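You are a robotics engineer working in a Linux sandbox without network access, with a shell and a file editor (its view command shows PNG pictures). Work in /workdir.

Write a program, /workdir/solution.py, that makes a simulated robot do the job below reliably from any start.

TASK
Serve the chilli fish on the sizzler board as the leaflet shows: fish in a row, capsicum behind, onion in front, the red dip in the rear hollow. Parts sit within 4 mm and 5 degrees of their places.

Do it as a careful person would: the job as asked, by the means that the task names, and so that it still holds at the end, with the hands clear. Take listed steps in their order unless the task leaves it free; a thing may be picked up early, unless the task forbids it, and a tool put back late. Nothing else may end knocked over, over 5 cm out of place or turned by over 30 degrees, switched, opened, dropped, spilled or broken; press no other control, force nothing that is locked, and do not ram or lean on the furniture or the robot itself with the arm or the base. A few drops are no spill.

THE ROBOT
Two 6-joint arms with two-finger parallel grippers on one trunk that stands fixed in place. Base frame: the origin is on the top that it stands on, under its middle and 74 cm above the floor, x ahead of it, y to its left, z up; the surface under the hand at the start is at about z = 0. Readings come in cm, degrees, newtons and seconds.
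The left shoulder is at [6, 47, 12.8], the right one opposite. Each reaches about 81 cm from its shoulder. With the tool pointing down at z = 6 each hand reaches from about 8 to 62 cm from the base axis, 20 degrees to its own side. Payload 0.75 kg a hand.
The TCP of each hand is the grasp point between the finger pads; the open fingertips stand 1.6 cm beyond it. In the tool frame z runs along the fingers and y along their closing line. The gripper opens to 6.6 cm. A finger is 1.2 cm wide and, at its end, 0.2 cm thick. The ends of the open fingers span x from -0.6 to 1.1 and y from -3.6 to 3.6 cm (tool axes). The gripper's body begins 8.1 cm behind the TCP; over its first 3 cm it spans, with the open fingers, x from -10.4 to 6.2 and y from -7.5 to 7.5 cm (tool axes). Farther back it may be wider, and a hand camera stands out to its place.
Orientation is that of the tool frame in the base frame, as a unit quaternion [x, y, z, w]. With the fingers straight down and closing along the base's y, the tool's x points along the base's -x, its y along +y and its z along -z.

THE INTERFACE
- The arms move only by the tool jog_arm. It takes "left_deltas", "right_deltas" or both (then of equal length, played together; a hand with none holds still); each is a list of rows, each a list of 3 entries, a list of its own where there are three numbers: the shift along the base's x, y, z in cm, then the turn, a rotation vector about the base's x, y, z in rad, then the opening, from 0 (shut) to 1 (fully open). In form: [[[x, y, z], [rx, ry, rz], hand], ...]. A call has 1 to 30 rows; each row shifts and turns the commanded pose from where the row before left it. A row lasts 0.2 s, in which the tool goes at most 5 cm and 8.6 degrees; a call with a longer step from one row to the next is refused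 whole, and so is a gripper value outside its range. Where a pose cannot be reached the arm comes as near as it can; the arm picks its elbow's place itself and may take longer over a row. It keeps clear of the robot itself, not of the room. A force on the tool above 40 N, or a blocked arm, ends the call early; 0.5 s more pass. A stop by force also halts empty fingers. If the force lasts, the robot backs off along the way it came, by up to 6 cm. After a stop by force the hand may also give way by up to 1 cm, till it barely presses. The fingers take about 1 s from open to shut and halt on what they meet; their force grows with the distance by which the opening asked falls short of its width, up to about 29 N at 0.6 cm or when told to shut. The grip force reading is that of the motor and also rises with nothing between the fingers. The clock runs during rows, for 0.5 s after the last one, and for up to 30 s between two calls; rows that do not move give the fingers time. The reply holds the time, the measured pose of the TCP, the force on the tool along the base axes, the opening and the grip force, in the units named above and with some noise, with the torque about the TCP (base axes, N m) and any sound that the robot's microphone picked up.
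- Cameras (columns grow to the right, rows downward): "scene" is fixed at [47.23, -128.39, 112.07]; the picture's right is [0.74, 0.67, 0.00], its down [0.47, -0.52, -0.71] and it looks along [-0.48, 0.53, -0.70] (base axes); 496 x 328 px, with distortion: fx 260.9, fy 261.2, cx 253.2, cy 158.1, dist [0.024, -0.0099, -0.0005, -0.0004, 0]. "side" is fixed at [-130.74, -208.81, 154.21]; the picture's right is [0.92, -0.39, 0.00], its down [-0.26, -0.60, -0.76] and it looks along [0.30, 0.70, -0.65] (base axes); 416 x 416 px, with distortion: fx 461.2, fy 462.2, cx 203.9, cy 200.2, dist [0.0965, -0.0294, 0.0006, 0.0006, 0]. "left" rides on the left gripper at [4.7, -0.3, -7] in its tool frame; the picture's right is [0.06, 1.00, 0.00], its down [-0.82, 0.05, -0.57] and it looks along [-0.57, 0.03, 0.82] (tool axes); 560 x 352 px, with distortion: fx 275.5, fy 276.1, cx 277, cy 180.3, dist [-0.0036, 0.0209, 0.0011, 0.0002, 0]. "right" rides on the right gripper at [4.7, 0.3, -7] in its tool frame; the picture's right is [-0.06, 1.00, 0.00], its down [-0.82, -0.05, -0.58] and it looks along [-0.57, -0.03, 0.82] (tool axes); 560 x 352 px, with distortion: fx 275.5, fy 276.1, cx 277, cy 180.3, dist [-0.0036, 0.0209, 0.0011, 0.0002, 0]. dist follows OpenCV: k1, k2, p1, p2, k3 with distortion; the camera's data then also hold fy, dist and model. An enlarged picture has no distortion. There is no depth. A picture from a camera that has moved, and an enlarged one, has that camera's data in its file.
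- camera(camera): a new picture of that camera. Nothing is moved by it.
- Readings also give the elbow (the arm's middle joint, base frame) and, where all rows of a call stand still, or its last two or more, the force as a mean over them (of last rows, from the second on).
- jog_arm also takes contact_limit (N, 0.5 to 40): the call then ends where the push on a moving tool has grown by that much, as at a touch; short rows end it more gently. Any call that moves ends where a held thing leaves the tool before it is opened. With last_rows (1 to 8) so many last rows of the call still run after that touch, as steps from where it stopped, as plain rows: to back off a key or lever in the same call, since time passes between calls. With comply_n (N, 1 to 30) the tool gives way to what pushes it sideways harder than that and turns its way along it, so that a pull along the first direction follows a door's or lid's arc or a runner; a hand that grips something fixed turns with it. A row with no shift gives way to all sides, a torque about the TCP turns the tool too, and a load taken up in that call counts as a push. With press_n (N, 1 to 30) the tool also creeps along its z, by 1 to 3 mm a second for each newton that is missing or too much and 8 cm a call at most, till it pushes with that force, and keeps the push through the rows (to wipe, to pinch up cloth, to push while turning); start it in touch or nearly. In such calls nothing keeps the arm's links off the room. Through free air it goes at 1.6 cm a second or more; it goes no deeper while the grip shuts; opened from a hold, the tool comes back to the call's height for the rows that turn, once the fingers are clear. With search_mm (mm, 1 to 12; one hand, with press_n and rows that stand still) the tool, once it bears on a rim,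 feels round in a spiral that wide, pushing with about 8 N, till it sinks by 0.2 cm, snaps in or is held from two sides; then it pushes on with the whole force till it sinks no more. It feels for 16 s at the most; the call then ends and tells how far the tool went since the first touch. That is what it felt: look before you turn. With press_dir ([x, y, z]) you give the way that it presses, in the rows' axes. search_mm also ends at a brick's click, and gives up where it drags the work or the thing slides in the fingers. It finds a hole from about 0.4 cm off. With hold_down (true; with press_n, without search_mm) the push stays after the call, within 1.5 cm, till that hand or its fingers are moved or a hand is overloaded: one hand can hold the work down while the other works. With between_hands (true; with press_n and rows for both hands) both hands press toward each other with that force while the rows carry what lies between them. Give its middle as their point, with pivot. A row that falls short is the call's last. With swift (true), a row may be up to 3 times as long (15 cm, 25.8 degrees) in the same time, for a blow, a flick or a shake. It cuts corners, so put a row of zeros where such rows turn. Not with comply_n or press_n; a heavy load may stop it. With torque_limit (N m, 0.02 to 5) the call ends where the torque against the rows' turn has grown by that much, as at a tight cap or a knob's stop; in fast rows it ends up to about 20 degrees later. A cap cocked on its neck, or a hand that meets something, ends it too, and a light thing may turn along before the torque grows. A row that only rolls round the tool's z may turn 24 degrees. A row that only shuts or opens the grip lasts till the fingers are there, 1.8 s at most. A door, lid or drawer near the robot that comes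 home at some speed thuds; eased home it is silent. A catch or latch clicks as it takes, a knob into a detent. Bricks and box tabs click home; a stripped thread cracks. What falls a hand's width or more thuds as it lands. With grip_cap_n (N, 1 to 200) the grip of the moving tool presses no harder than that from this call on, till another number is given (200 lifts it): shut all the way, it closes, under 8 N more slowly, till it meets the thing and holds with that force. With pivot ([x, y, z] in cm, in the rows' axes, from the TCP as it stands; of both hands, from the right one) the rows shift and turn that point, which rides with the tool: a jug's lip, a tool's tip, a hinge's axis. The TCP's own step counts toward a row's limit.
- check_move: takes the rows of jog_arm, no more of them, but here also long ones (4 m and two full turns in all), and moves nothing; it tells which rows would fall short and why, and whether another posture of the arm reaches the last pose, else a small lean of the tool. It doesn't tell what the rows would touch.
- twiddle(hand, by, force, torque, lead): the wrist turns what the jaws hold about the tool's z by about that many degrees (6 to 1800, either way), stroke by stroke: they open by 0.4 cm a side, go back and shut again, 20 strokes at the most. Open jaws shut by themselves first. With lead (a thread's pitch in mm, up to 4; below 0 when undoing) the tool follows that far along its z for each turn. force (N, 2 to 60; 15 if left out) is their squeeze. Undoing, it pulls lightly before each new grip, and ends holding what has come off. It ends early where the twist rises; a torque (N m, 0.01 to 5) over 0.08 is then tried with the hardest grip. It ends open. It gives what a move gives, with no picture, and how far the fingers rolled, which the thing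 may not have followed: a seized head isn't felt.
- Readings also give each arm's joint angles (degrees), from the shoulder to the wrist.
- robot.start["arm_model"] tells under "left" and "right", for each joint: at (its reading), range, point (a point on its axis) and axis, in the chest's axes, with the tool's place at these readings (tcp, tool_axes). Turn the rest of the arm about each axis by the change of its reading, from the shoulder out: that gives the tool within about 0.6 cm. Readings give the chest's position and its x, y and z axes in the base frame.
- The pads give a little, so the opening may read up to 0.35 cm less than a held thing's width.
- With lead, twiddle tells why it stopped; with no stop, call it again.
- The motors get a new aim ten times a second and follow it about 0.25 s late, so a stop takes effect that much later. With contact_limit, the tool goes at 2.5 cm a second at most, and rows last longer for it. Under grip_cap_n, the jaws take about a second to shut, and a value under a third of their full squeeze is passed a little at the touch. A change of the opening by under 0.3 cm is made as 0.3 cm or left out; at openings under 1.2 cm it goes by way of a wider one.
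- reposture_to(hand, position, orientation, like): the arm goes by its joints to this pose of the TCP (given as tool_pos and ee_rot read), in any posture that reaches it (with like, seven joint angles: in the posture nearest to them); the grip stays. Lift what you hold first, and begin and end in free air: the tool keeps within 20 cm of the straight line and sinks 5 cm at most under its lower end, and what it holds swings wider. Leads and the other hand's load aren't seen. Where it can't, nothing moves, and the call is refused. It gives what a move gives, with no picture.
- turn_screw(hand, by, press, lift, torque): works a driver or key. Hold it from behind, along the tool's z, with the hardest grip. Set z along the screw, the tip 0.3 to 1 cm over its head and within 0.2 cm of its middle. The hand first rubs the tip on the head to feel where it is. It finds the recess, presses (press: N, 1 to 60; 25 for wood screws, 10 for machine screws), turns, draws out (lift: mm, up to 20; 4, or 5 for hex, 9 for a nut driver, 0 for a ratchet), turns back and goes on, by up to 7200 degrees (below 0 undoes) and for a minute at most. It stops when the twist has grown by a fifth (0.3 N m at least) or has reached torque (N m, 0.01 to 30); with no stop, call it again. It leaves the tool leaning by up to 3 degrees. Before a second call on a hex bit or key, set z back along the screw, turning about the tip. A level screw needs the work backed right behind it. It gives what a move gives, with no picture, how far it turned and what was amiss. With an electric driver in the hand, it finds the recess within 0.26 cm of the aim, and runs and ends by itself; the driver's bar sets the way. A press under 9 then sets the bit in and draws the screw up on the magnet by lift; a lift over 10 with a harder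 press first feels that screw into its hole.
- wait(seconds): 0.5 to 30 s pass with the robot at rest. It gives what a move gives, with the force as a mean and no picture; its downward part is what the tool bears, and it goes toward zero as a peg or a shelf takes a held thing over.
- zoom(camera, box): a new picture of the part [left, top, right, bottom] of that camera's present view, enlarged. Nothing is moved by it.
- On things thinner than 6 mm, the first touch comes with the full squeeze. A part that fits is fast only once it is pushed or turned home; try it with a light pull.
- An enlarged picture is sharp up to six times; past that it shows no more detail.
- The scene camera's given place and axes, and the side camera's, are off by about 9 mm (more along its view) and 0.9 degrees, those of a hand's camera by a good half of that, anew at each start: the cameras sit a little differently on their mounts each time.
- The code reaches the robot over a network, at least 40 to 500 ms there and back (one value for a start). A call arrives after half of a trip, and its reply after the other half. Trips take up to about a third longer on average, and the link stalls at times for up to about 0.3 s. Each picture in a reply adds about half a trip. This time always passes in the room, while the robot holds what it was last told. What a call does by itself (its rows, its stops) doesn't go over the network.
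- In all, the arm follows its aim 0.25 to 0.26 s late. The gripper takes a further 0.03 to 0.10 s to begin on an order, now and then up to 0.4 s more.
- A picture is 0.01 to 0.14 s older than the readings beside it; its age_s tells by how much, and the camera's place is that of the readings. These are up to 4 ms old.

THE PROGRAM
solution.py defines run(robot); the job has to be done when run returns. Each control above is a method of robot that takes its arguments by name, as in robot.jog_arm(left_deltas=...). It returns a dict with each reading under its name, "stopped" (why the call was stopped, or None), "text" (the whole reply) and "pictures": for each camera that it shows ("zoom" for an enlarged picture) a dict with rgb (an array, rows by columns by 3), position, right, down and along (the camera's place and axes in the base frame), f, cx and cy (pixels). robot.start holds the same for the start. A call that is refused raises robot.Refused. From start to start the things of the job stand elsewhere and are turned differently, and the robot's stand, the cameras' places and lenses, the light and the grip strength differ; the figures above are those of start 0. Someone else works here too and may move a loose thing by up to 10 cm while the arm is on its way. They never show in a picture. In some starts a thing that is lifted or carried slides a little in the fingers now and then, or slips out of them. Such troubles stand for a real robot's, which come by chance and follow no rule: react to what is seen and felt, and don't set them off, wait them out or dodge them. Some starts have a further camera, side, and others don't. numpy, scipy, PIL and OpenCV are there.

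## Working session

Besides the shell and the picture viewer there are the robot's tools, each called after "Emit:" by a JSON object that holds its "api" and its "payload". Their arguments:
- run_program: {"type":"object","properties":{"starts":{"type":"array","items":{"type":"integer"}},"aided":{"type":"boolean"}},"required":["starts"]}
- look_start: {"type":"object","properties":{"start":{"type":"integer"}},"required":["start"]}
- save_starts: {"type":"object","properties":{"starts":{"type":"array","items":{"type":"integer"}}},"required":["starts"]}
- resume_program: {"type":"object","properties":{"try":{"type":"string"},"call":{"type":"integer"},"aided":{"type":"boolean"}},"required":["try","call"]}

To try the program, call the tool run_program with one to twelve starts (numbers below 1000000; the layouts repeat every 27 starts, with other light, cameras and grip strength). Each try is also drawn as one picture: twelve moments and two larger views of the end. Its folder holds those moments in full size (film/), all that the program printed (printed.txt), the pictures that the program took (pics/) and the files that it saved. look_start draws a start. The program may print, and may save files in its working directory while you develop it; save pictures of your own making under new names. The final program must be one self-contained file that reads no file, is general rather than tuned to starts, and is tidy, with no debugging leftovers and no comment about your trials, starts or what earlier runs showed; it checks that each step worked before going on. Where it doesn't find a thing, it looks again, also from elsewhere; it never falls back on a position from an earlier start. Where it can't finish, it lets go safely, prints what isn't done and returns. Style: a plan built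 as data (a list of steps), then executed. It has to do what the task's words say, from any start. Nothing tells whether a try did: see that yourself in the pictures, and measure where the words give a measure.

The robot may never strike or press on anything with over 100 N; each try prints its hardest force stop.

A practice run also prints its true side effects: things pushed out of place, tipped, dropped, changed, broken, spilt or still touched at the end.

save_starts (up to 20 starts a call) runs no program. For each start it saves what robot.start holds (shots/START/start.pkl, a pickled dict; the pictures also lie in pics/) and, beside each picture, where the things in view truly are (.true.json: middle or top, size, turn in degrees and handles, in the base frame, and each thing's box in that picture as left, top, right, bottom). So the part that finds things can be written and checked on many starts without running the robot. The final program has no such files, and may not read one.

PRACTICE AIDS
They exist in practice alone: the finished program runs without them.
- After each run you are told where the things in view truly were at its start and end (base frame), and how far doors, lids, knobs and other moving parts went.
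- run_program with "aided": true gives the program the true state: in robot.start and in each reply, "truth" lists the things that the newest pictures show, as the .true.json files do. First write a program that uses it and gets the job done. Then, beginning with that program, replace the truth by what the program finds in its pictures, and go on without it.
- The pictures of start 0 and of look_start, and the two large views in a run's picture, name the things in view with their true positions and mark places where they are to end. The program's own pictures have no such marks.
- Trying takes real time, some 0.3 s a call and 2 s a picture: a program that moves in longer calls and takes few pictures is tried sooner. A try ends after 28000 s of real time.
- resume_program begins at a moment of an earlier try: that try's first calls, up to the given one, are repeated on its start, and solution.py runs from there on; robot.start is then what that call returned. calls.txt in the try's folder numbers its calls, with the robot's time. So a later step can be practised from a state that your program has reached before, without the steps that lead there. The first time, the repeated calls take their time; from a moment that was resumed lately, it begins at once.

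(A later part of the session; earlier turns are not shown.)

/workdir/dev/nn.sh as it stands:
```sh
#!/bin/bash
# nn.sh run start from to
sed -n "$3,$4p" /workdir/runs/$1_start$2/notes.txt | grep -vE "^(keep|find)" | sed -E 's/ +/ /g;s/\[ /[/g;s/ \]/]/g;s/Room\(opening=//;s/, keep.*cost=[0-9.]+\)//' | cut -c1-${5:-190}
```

```bash
cd /workdir; grep -nE "TROUBLE|FINAL|CRASH|examine|UNSERVE|SPOIL|IN THE" runs/022_*/notes.txt | sed -E 's/ +/ /g;s/\[ /[/g;s/ \]/]/g;s/runs.//;s/.notes.txt//' | cut -c1-400; for s in 57 60 67 74; do echo == $s; grep -nE "nudge|CHECK dish|SPOIL|TROUBLE dish" runs/022_start$s/notes.txt | sed -E 's/ +/ /g;s/\[ /[/g;s/ \]/]/g' | cut -c1-120; done
```

```text
022_start57:612: examine soy dip best 0.72 tilt 3 upright 0.72 [36.49 37.63 0.61] TRUE-est [-0.23 -0.15 -0.2] yaw -117.9 tilt 0 pic 762
022_start57:724:SPOIL fish (2.6, 0, 0, 0) 5.30
022_start57:746:SPOIL fish (0, 1.4, 0, 0) 8.80
022_start57:766:SPOIL dish (0.3, 0.3, 0, -1.0) 6.20
022_start57:796:IN THE WAY fish
022_start57:955:FINAL di(0.1 0.1 0.0|0|0) fi(0.1 0.0 0.0|0|0) fi(-0.0 -0.0 0.0|-1|0) fi(-0.1 0.1 0.0|0|0) fi(-0.2 0.2 0.0|1|0) fi(-0.1 -0.1 0.0|0|0) ca(-0.1 -0.2 0.0|-1|0) ca(-0.2 -0.1 0.0|0|0) on(-0.2 0.1 0.0|1|0) on(-0.2 0.2 0.0|0|0) so(0.0 0.2 0.0|0|0) ch(0.0 0.2 0.0|0|0) sp(0.1 -0.1 0.0|0|0) li(0.1 -0.1 0.0|0|1) t=2104 spent 29 cpu 85
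022_start60:528:SPOIL dish (0.3, 0.3, 0, -1.0) 6.88
022_start60:781:FINAL di(0.2 0.0 0.0|-1|0) fi(-0.0 -0.0 0.0|0|1) fi(-0.2 0.1 0.0|0|1) fi(-0.2 0.1 0.0|0|1) fi(-0.1 0.1 0.1|0|1) fi(-0.2 0.2 0.1|0|1) ca(-0.3 -0.2 0.0|0|0) ca(-0.2 0.1 0.1|2|0) on(0.1 0.2 0.0|0|0) on(-0.1 0.2 0.1|0|0) so(-0.0 -0.0 0.0|0|0) ch(0.1 0.1 0.0|0|0) sp(-0.1 0.2 0.0|-1|0) li(0.1 -0.0 0.0|0|0) t=1509 spent 22 cpu 70
022_start67:595:SPOIL fish (2.6, 0, 0, 0) 5.75
022_start67:617:SPOIL fish (0, 1.4, 0, 0) 9.45
022_start67:637:SPOIL dish (-0.3, 0.3, 0, -1.0) 7.96
022_start67:706:TROUBLE fish the fish does not lie in the fingers as it should
022_start67:772: examine fish best 0.77 tilt 34 upright 0.47 [34.22 3.07 3.02] TRUE-est [-0.06 -0.03 -0.12] yaw -3.5 tilt 35 pic 1026
022_start67:818: examine fish best 0.81 tilt 28 upright 0.00 [34.04 3.13 2.75] TRUE-est [-0.07 -0.11 -0.03] yaw 0.0 tilt 27 pic 1094
022_start67:864: examine fish best 0.77 tilt 24 upright 0.00 [34.15 2.63 2.7] TRUE-est [-0.06 0.02 -0.12] yaw -2.5 tilt 24 pic 1156
022_start67:910: examine fish best 0.83 tilt 25 upright 0.00 [34.13 2.74 2.63] TRUE-est [-0.09 -0.02 -0.04] yaw -0.5 tilt 25 pic 1223
022_start67:956: examine fish best 0.82 tilt 20 upright 0.00 [34.2 2.63 2.61] TRUE-est [-0.1 -0.06 -0.05] yaw -2.3 tilt 21 pic 1283
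022_start67:1259:FINAL di(-0.1 0.2 0.0|0|0) fi(0.1 0.0 0.0|-1|0) fi(-0.1 0.1 0.0|-1|0) fi(0.2 -0.0 0.0|-2|0) fi(-0.1 -0.0 0.0|-1|0) fi(-0.2 -0.1 0.0|0|0) ca(0.0 -0.1 0.0|0|0) ca(0.1 -0.2 0.0|-1|0) on(0.0 -0.0 0.0|0|0) on(-0.2 -0.2 0.0|0|0) so(-0.2 0.0 0.0|0|0) ch(0.1 0.1 0.0|0|0) sp(0.1 -0.1 0.0|0|0) li(-0.1 -0.1 0.0|0|0) t=2883 spent 46 cpu 141
022_start74:604:SPOIL dish (0.3, 0.3, 0, -1.0) 7.85
022_start74:743:FINAL di(0.2 0.0 0.0|-1|0) fi(-0.1 -0.2 0.0|0|1) fi(-0.1 -0.0 0.0|0|1) fi(-0.1 -0.1 0.0|1|1) fi(-0.1 0.1 0.1|0|1) fi(-0.2 -0.0 0.1|1|1) ca(-0.1 -0.2 0.0|1|0) ca(-0.1 -0.0 0.1|1|0) on(-0.1 -0.1 0.0|1|0) on(-0.1 -0.0 0.1|0|0) so(-0.1 0.0 0.0|0|0) ch(0.1 0.0 0.0|0|0) sp(0.0 0.0 0.0|0|0) li(-0.1 -0.1 0.0|0|0) t=1436 spent 22 cpu 62
== 57
38:CHECK dish 0 36.06 84.7 t=88 far
72:CHECK dish 1 0.35 0.1 t=196 (0.0 0.3 0.0|0|0)
83: nudge [-0.43 -0.01 0. 0. 0. 0.32] [-2.9 0.2 2.]
85: nudge [-0.11 -0.02 0. 0. 0. -0.01] [-1.5 4.8 2.5]
88:CHECK dish 2 0.05 0.5 t=230 (0.0 -0.1 0.0|1|0)
724:SPOIL fish (2.6, 0, 0, 0) 5.30
746:SPOIL fish (0, 1.4, 0, 0) 8.80
766:SPOIL dish (0.3, 0.3, 0, -1.0) 6.20
779: nudge [0. -0.14 -0. -0. -0. -1.72] [-1.4 -0.9 6.8]
781: nudge [-0. -0.09 0. 0. -0. -1.19] [-1.8 1.5 -0.3]
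786:CHECK dish 0 0.23 0.1 t=1782 (0.1 0.1 0.0|0|0)
904:CHECK dish 0 0.21 0.1 t=2014 (0.1 0.1 0.0|0|0)
== 60
41:CHECK dish 0 34.65 94.6 t=69 far
82:CHECK dish 1 0.12 -1.2 t=172 (-0.0 0.2 0.0|-2|0)
528:SPOIL dish (0.3, 0.3, 0, -1.0) 6.88
541: nudge [-0.25 -0.28 0. -0. -0. -1.2] [-2.6 1.9 4.]
543: nudge [-0.24 -0.07 -0. -0. -0. -1.86] [-0.2 5. 1.2]
550:CHECK dish 0 0.32 -1.0 t=1046 (0.3 0.2 0.0|-1|0)
561: nudge [-0.27 0.07 -0. -0. -0. -0.12] [-1.9 0.9 4.1]
563: nudge [-0.06 -0.14 -0. 0. -0. -0.42] [3.5 -4.3 -1.]
566:CHECK dish 1 0.21 -0.7 t=1080 (0.2 0.0 0.0|-1|0)
646:CHECK dish 0 0.24 -0.7 t=1245 (0.2 0.0 0.0|-1|0)
726:CHECK dish 0 0.24 -0.8 t=1404 (0.2 0.0 0.0|-1|0)
== 67
40:CHECK dish 0 35.86 75.5 t=74 far
74:CHECK dish 1 0.20 0.1 t=179 (-0.0 -0.2 0.0|0|0)
595:SPOIL fish (2.6, 0, 0, 0) 5.75
617:SPOIL fish (0, 1.4, 0, 0) 9.45
637:SPOIL dish (-0.3, 0.3, 0, -1.0) 7.96
650: nudge [0.3 0.52 0. 0. -0. -1.04] [-2.9 0. 7.1]
652: nudge [0.39 0.19 0. 0. 0. -0.26] [-5. -2.4 1.3]
655:CHECK dish 0 0.24 -0.0 t=1475 (-0.1 0.1 0.0|0|0)
1200:CHECK dish 0 0.19 0.1 t=2776 (-0.1 0.2 0.0|0|0)
== 74
40:CHECK dish 0 31.95 92.8 t=69 far
80:CHECK dish 1 0.16 -1.0 t=158 (0.2 0.1 0.0|-1|0)
604:SPOIL dish (0.3, 0.3, 0, -1.0) 7.85
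617: nudge [0.21 -0.12 0. 0. -0. 1.12] [-1.4 0.3 5.3]
619: nudge [0.04 0.08 -0. 0. 0. 0.24] [-2. 1.4 1.8]
626:CHECK dish 0 0.31 -0.3 t=1265 (0.2 0.3 0.0|0|0)
637: nudge [-0.16 0.14 0. -0. -0. 0.65] [1.6 -4.1 2.5]
639: nudge [-0.04 0. 0. 0. 0. 0.64] [0.4 3.4 1.3]
642:CHECK dish 1 0.13 -0.4 t=1300 (0.2 0.0 0.0|-1|0)
696:CHECK dish 0 0.15 -0.4 t=1377 (0.2 0.0 0.0|-1|0)
```

```bash
cd /workdir && grep -nE "^(CHECK|LEG|TROUBLE|ROUND|UNSERVE|SURVEY|SPOIL|IN THE)|examine" runs/022_start67/notes.txt | awk -F: '$1>590 && $1<1200' | sed -E 's/ +/ /g;s/\[ /[/g;s/ \]/]/g' | cut -c1-130; dev/nn.sh 022 67 683 706 150
```

```text
591:CHECK lime 1 0.21 -165.0 t=1310 (-0.1 -0.0 0.0|0|0)
592:ROUND
595:SPOIL fish (2.6, 0, 0, 0) 5.75
617:SPOIL fish (0, 1.4, 0, 0) 9.45
637:SPOIL dish (-0.3, 0.3, 0, -1.0) 7.96
655:CHECK dish 0 0.24 -0.0 t=1475 (-0.1 0.1 0.0|0|0)
662:CHECK fish 0 0.36 -1.9 t=1489 (-0.1 0.2 0.0|-2|0)
663:LEG left [0. 0.35 1.3] 4.55 tip 0.40 lean 0 cost 5.0 [32.65 11.04] -> [32.45 10.74 1.9] 5 tilt 0
682:CHECK fish 1 0.11 -0.9 t=1534 (0.1 0.0 0.0|-1|0)
685:CHECK fish 0 0.11 -1.7 t=1535 (0.1 0.0 0.0|-2|0)
688:CHECK fish 0 2.44 0.6 t=1540 far
689:LEG left [-0.6 0.08 1.3] 3.30 tip 1.10 lean 10 cost 9.5 [33.61 0.17] -> [33.21 2.58 1.9] 5 tilt 0
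706:TROUBLE fish the fish does not lie in the fingers as it should
724:SURVEY, missing []
727:CHECK fish 0 3.03 -4.8 t=1633 far
728:LEG right [0. 0.35 1.3] 4.55 tip 1.21 lean 20 cost 18.1 [35.4 0.27] -> [22.16 -28.05 0.4] 0 tilt 0
750:CHECK fish 1 32.23 -5.7 t=1681 far
751:LEG right [-0.6 0.08 1.3] 3.30 tip 1.21 lean -20 cost 10.7 [22.06 -27.49] -> [33.51 2.64 1.9] 4 tilt 0
772: examine fish best 0.77 tilt 34 upright 0.47 [34.22 3.07 3.02] TRUE-est [-0.06 -0.03 -0.12] yaw -3.5 tilt 35 pic 1026
773:CHECK fish 2 0.19 3.1 t=1744 (-0.1 -0.1 -0.5|2|35)
774:LEG left [0.02 0.03 2.22] 3.01 tip 2.08 lean 10 cost 9.7 [33.58 2.82] -> [29.12 42.81 0.27] -98 tilt 9
796:CHECK fish 3 39.45 -95.9 t=1809 far
797:LEG left [-0.6 0.08 1.3] 3.30 tip 1.21 lean -20 cost 10.6 [29.63 41.9] -> [33.51 2.64 1.9] 4 tilt 0
818: examine fish best 0.81 tilt 28 upright 0.00 [34.04 3.13 2.75] TRUE-est [-0.07 -0.11 -0.03] yaw 0.0 tilt 27 pic 1094
819:CHECK fish 4 0.35 12.3 t=1871 (-0.2 -0.2 -0.3|12|27)
820:LEG left [0.03 0.04 2.02] 3.12 tip 1.94 lean 20 cost 11.9 [33.49 2.99] -> [23.01 43.71 0.36] 141 tilt 1
842:CHECK fish 5 42.29 135.8 t=1920 far
843:LEG left [-0.6 0.08 1.3] 3.30 tip 1.21 lean 20 cost 11.2 [23.04 43.61] -> [33.51 2.64 1.9] 4 tilt 0
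864: examine fish best 0.77 tilt 24 upright 0.00 [34.15 2.63 2.7] TRUE-est [-0.06 0.02 -0.12] yaw -2.5 tilt 24 pic 1156
865:CHECK fish 6 0.24 0.3 t=1981 (0.2 -0.0 -0.3|-1|24)
866:LEG left [0.03 0.03 2.01] 3.03 tip 1.37 lean 0 cost 8.7 [33.67 2.47] -> [29.27 42.79 0.31] -98 tilt 6
888:CHECK fish 7 39.67 -101.7 t=2034 far
889:LEG left [-0.6 0.08 1.3] 3.30 tip 1.21 lean -20 cost 10.6 [29.43 42.1] -> [33.51 2.64 1.9] 4 tilt 0
910: examine fish best 0.83 tilt 25 upright 0.00 [34.13 2.74 2.63] TRUE-est [-0.09 -0.02 -0.04] yaw -0.5 tilt 25 pic 1223
911:CHECK fish 8 0.12 6.0 t=2091 (-0.0 -0.1 -0.3|5|25)
912:LEG left [0.03 0.04 1.93] 3.13 tip 1.24 lean 0 cost 10.0 [33.61 2.7] -> [29.57 42.75 0.42] -98 tilt 2
934:CHECK fish 9 39.83 -103.2 t=2137 far
935:LEG left [-0.6 0.08 1.3] 3.30 tip 1.21 lean -20 cost 10.6 [29.67 42.28] -> [33.51 2.64 1.9] 4 tilt 0
956: examine fish best 0.82 tilt 20 upright 0.00 [34.2 2.63 2.61] TRUE-est [-0.1 -0.06 -0.05] yaw -2.3 tilt 21 pic 1283
957:CHECK fish 10 0.36 4.2 t=2190 (0.3 0.1 -0.3|3|21)
958:LEG left [0.03 0.03 1.95] 3.03 tip 1.31 lean 0 cost 8.7 [33.82 2.45] -> [29.27 42.79 0.3] -98 tilt 6
980:CHECK fish 11 39.74 -102.2 t=2253 far
981:LEG left [-0.6 0.08 1.3] 3.30 tip 1.21 lean -20 cost 10.6 [29.58 42.18] -> [33.51 2.64 1.9] 4 tilt 0
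1004:CHECK fish 12 0.17 3.9 t=2320 (-0.1 0.0 0.0|3|0)
1005:LEG left [-0.6 0.08 1.7] 3.30 tip 1.66 lean -20 cost 15.8 [33.57 2.8] -> [33.51 2.64 1.9] 4 tilt 0
1024:CHECK fish 13 0.16 -0.9 t=2370 (0.2 -0.0 0.0|-2|0)
1027:CHECK fish 0 7.24 0.9 t=2372 far
1028:LEG left [-0.6 0.08 1.7] 3.30 tip 1.55 lean 10 cost 19.5 [37.67 4.7] -> [33.86 -1.45 1.9] 4 tilt 0
1050:CHECK fish 1 0.14 -0.0 t=2426 (-0.1 -0.0 0.0|-1|0)
1057:CHECK fish 0 0.23 -0.9 t=2449 (-0.1 0.1 0.0|-1|0)
1058:LEG right [0. 0.35 1.3] 4.55 tip 0.40 lean 0 cost 5.0 [34.4 -5.42] -> [34.2 -5.53 1.9] 4 tilt 0
1077:CHECK fish 1 0.14 1.0 t=2498 (-0.2 -0.1 0.0|0|0)
1080:CHECK capsicum 0 0.43 5.5 t=2509 (-0.4 0.0 0.0|5|0)
1081:LEG left [0. 0.35 0.8] 3.65 tip 0.25 lean 0 cost 6.5 [37.35 7.88] -> [37.22 7.47 1.9] -85 tilt 0
1100:CHECK capsicum 1 0.04 0.2 t=2549 (0.0 -0.1 0.0|0|0)
1103:CHECK capsicum 0 0.52 -2.1 t=2552 (0.1 0.3 0.0|-3|0)
1104:LEG right [0. 0.35 0.8] 3.65 tip 0.35 lean 10 cost 7.1 [38.49 -1.55] -> [37.97 -1.5 1.9] -85 tilt 0
1123:CHECK capsicum 1 0.06 0.4 t=2603 (0.1 -0.2 0.0|-1|0)
1130:CHECK onion 0 0.24 0.1 t=2627 (-0.1 0.2 0.0|-1|0)
1131:LEG left [0. 0.35 0.8] 3.65 tip 0.25 lean 0 cost 6.5 [29.28 6.84] -> [29.05 6.78 1.9] -85 tilt 0
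1150:CHECK onion 1 0.03 1.1 t=2673 (0.0 -0.0 0.0|0|0)
1157:CHECK onion 0 0.25 -0.6 t=2695 (-0.0 0.2 0.0|-1|0)
1158:LEG right [0. 0.35 0.8] 3.65 tip 0.35 lean 10 cost 7.3 [30.05 -2.15] -> [29.8 -2.19 1.9] -85 tilt 0
1177:CHECK onion 1 0.17 0.8 t=2738 (-0.2 -0.2 0.0|0|0)
1184:CHECK soy dip 0 0.21 -11.6 t=2745 (-0.2 0.0 0.0|0|0)
1188:CHECK chilli dip 0 0.13 28.2 t=2747 (0.1 0.1 0.0|0|0)
1192:CHECK spoon 0 0.26 0.1 t=2756 (0.1 -0.1 0.0|0|0)
1196:CHECK lime 0 0.18 56.7 t=2764 (-0.1 -0.1 0.0|0|0)
1197:ROUND
 align dish 0.97 35 0.04 [0.03 0.01 -0.04 0.01 0. -0.02]
 measure fish 0.88 47 0.02 [32.86 6.77 1.87] 3.6 TRUE-est [0.07 -0.2 0.] yaw -0.3 tilt 0 pic 902
CHECK fish 0 0.11 -1.7 t=1535 (0.1 0.0 0.0|-2|0)
 align dish 1.00 33 0.05 [0.12 -0.04 0.02 -0.12 -0.05 0.08]
 measure fish 0.95 38 0.01 [33.61 0.17 1.85] 6.0 TRUE-est [0.06 -0.1 0.03] yaw -1.6 tilt 0 pic 904
CHECK fish 0 2.44 0.6 t=1540 far
LEG left [-0.6 0.08 1.3] 3.30 tip 1.10 lean 10 cost 9.5 [33.61 0.17] -> [33.21 2.58 1.9] 5 tilt 0
 align dish 0.98 34 0.05 [0. -0.02 -0. -0.04 0. 0.03]
 home fish 0.89 39 0.02 [33.63 0.17 1.86] 6.0 TRUE-est [0.05 -0.11 0.01] yaw -1.6 tilt 0 pic 906
 align dish 0.82 25 0.05 [-0.04 0.01 0.02 -0. 0. 0.04]
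 home fish 0.91 40 0.02 [33.64 0.19 1.85] 5.5 TRUE-est [0.04 -0.12 0.02] yaw -1.1 tilt 0 pic 910
 align dish 0.78 16 0.08 [-0.07 -0.01 0.01 -0.02 -0.01 -0.02]
 home fish 0.91 40 0.02 [33.66 0.18 1.85] 5.5 TRUE-est [0.02 -0.11 0.02] yaw -1.1 tilt 0 pic 912
 at 0.45 [0.06 -0.11 0.22 -0.01 -0. -0.] [-1.4 2. -0.2]
 shut 2.80 3.30 5.20
 feel 0.77 31 0.02 [-0.04 0.01 -0.03 0.09 0.32 0.23] tilt 0.4 gap 2.80 TRUE-est [-0.01 -0.15 -0.01] yaw -1.8 tilt 0 pic 916
 feel 0.74 31 0.03 [-0.04 0.01 -0.09 -0.1 -0.01 0.11] tilt 0.4 gap 2.79 TRUE-est [0.03 -0.18 0.13] yaw -1.8 tilt 0 pic 919
 align dish 0.96 23 0.05 [-0.05 -0.01 0. -0.08 -0.14 0.]
 put [0.01 -0.01 -3.34 0.02 -0.17 0.07] 0.00
 feel 0.74 31 0.03 [-0.05 0.01 -0.09 -0.16 0.07 0.11] tilt 0.4 gap 2.80 TRUE-est [-0.03 -0.1 0.11] yaw -1.8 tilt 0 pic 921
 align dish 0.96 23 0.05 [-0.01 0. -0.01 -0.06 -0.11 0.03]
 put [-0. -0.02 -3.38 -0.04 -0.28 0.09] 0.01
 feel 0.40 30 0.03 [0.19 0.05 -0.46 2. -14.89 0.13] tilt 15.1 gap 2.79 TRUE-est [-0.14 -0.15 0.44] yaw -2.0 tilt 46 pic 924
TROUBLE fish the fish does not lie in the fingers as it should
```

```bash
cd /workdir && python3 dev/z8.py 022; python3 dev/gs.py 020 021 | head -30; echo; python3 dev/gs.py 022 | head -30
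```

```text
fish tip atz atF feelz setz F0 F1 dz | before open after
39 mean [ 0.73  0.03  1.06 -0.06 -0.11  2.04  0.6  -0.08  0.    0.    0.  ] 
   sd [0.39 0.08 0.93 0.1  0.15 2.44 1.41 0.1  0.   0.   0.  ]
   [ 0.7   0.01  1.3  -0.05 -0.17  5.3   8.   -0.26  0.    0.    0.  ] ('60', 137)
capsicum tip atz atF feelz setz F0 F1 dz | before open after
17 mean [ 0.38  0.    1.24 -0.03 -0.17  1.01  0.59 -0.02  0.    0.    0.  ] 
   sd [0.27 0.07 0.63 0.09 0.12 2.09 1.37 0.04 0.   0.   0.  ]
   [ 0.35  0.07  1.5   0.08 -0.07  1.7   5.2  -0.02  0.    0.    0.  ] ('57', 559)
onion tip atz atF feelz setz F0 F1 dz | before open after
15 mean [ 0.36  0.03  1.11 -0.04 -0.2   1.31  0.87 -0.05  0.    0.    0.  ] 
   sd [0.09 0.08 0.59 0.11 0.13 1.34 1.89 0.06 0.   0.   0.  ]
   [ 0.35 -0.08  1.1   0.01 -0.22  4.2   7.6  -0.05  0.    0.    0.  ] ('57', 722)
('chilli dip', '0. 0. 3.3', '5.60', 'far') n 24 troubles 4 median 0.13 0.0 p90 0.17 0.0 accepted 0.83
('chunk', '0. 0. 1.4', '2.45', 'far') n 10 troubles 2 median 0.05 0.6 p90 0.23 0.9 accepted 0.70
('chunk', '0. 0. 1.4', '2.45', 'near') n 2 troubles 0 median 0.03 0.2 p90 0.03 0.4 accepted 1.00
('chunk', '0. 0. 1.6', '2.45', 'far') n 1 troubles 0 median 0.21 0.4 p90 0.21 0.4 accepted 1.00
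('chunk', '0. 0. 1.6', '2.45', 'near') n 1 all trouble
('chunk', '0. 0.35 0.8', '3.65', 'far') n 20 troubles 0 median 0.17 0.3 p90 0.32 0.7 accepted 0.70
('chunk', '0. 0.35 0.8', '3.65', 'near') n 29 troubles 1 median 0.10 0.4 p90 0.18 1.1 accepted 0.86
('chunk', '0. 1. 0.8', '3.80', 'far') n 56 troubles 3 median 0.14 0.6 p90 0.33 1.7 accepted 0.71
('chunk', '0. 1. 0.8', '3.80', 'near') n 13 troubles 1 median 0.18 0.8 p90 0.35 1.6 accepted 0.54
('dish', '0. -6.75 1.3', '0.70', 'far') n 1 troubles 0 median 0.32 0.5 p90 0.32 0.5 accepted 0.00
('dish', '0. -6.75 1.3', '0.70', 'near') n 22 troubles 8 median 0.20 0.2 p90 0.41 0.5 accepted 0.36
('dish', '0. 6.75 1.3', '0.70', 'far') n 20 troubles 2 median 0.22 0.5 p90 0.41 1.0 accepted 0.45
('dish', '0. 6.75 1.3', '0.70', 'near') n 1 troubles 0 median 0.04 0.3 p90 0.04 0.3 accepted 1.00
('fish', '-0.01 -0.12 1.92', '4.45', 'far') n 1 all trouble
('fish', '-0.01 0.17 1.2', '4.45', 'far') n 1 all trouble
('fish', '-0.04 0.35 2.24', '4.45', 'far') n 1 all trouble
('fish', '-0.6 0.08 1.3', '3.30', 'far') n 5 troubles 0 median 0.05 1.0 p90 0.42 2.7 accepted 0.60
('fish', '-0.6 0.08 1.3', '3.30', 'near') n 1 troubles 0 median 0.30 2.1 p90 0.30 2.1 accepted 0.00
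('fish', '-0.6 0.08 1.7', '3.30', 'near') n 1 troubles 0 median 0.07 0.2 p90 0.07 0.2 accepted 1.00
('fish', '0. 0. 1.3', '4.55', 'far') n 7 troubles 0 median 0.18 0.2 p90 0.33 0.8 accepted 0.86
('fish', '0. 0. 1.3', '4.55', 'near') n 1 troubles 0 median 0.25 0.3 p90 0.25 0.3 accepted 0.00
('fish', '0. 0. 1.7', '4.55', 'near') n 1 troubles 0 median 0.09 2.9 p90 0.09 2.9 accepted 0.00
('fish', '0. 0.08 1.3', '3.30', 'far') n 4 troubles 1 median 0.10 0.9 p90 0.27 1.4 accepted 0.50
('fish', '0. 0.08 1.3', '3.30', 'near') n 3 troubles 0 median 0.12 0.3 p90 0.15 1.5 accepted 1.00
('fish', '0. 0.08 1.7', '3.30', 'far') n 7 troubles 2 median 0.15 1.5 p90 0.22 4.0 accepted 0.43
('fish', '0. 0.08 1.7', '3.30', 'near') n 5 troubles 1 median 0.11 1.6 p90 0.16 5.3 accepted 0.60
('fish', '0. 0.35 1.3', '4.55', 'far') n 99 troubles 5 median 0.12 0.7 p90 0.26 1.5 accepted 0.79
('fish', '0. 0.35 1.3', '4.55', 'near') n 27 troubles 1 median 0.10 0.5 p90 0.24 1.4 accepted 0.81
('fish', '0. 0.35 1.7', '4.55', 'far') n 1 troubles 0 median 0.06 0.3 p90 0.06 0.3 accepted 1.00
('fish', '0. 0.7 1.3', '4.55', 'far') n 4 troubles 2 median 0.27 2.2 p90 0.41 2.5 accepted 0.25

('chilli dip', '0. 0. 3.3', '5.60', 'far') n 4 troubles 0 median 0.09 0.0 p90 0.15 0.0 accepted 1.00
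('chunk', '0. 0. 1.4', '2.45', 'far') n 1 troubles 0 median 0.18 0.1 p90 0.18 0.1 accepted 1.00
('chunk', '0. 0.35 0.8', '3.65', 'far') n 3 troubles 0 median 0.12 0.5 p90 0.38 0.5 accepted 0.67
('chunk', '0. 0.35 0.8', '3.65', 'near') n 10 troubles 0 median 0.10 0.6 p90 0.17 1.0 accepted 1.00
('chunk', '0. 1. 0.8', '3.80', 'far') n 12 troubles 0 median 0.24 0.3 p90 0.54 2.2 accepted 0.42
('chunk', '0. 1. 0.8', '3.80', 'near') n 6 troubles 0 median 0.22 1.0 p90 0.43 2.2 accepted 0.50
('dish', '0. -6.75 1.3', '0.70', 'near') n 3 troubles 0 median 0.13 0.5 p90 0.19 0.7 accepted 1.00
('dish', '0. 6.75 1.3', '0.70', 'far') n 4 troubles 0 median 0.18 0.6 p90 0.30 1.1 accepted 0.75
('fish', '-0.6 0.08 1.3', '3.30', 'far') n 7 troubles 1 median 0.21 4.0 p90 0.35 9.2 accepted 0.00
('fish', '-0.6 0.08 1.3', '3.30', 'near') n 1 troubles 0 median 0.19 0.6 p90 0.19 0.6 accepted 1.00
('fish', '-0.6 0.08 1.7', '3.30', 'far') n 1 troubles 0 median 0.14 0.0 p90 0.14 0.0 accepted 1.00
('fish', '-0.6 0.08 1.7', '3.30', 'near') n 2 troubles 0 median 0.15 0.6 p90 0.16 0.8 accepted 1.00
('fish', '0. 0.35 1.3', '4.55', 'far') n 21 troubles 1 median 0.12 0.4 p90 0.27 1.1 accepted 0.67
('fish', '0. 0.35 1.3', '4.55', 'near') n 8 troubles 0 median 0.12 0.9 p90 0.15 1.2 accepted 1.00
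('fish', '0. 0.7 1.3', '4.55', 'far') n 1 troubles 0 median 0.23 0.5 p90 0.23 0.5 accepted 0.00
('fish', '0.02 0.03 2.22', '3.01', 'far') n 1 all trouble
('fish', '0.03 0.03 1.95', '3.03', 'far') n 1 all trouble
('fish', '0.03 0.03 2.01', '3.03', 'far') n 1 all trouble
('fish', '0.03 0.04 1.93', '3.13', 'far') n 1 all trouble
('fish', '0.03 0.04 2.02', '3.12', 'far') n 1 all trouble
('lime', '0. 0. 1.9', '4.05', 'far') n 4 troubles 0 median 0.17 0.0 p90 0.21 0.0 accepted 1.00
('soy dip', '0. 0. 3.3', '5.60', 'far') n 4 troubles 0 median 0.08 0.0 p90 0.13 0.0 accepted 1.00
('spoon', '2.3 0. 0.9', '1.40', 'far') n 4 troubles 0 median 0.17 0.2 p90 0.22 0.7 accepted 0.75
```

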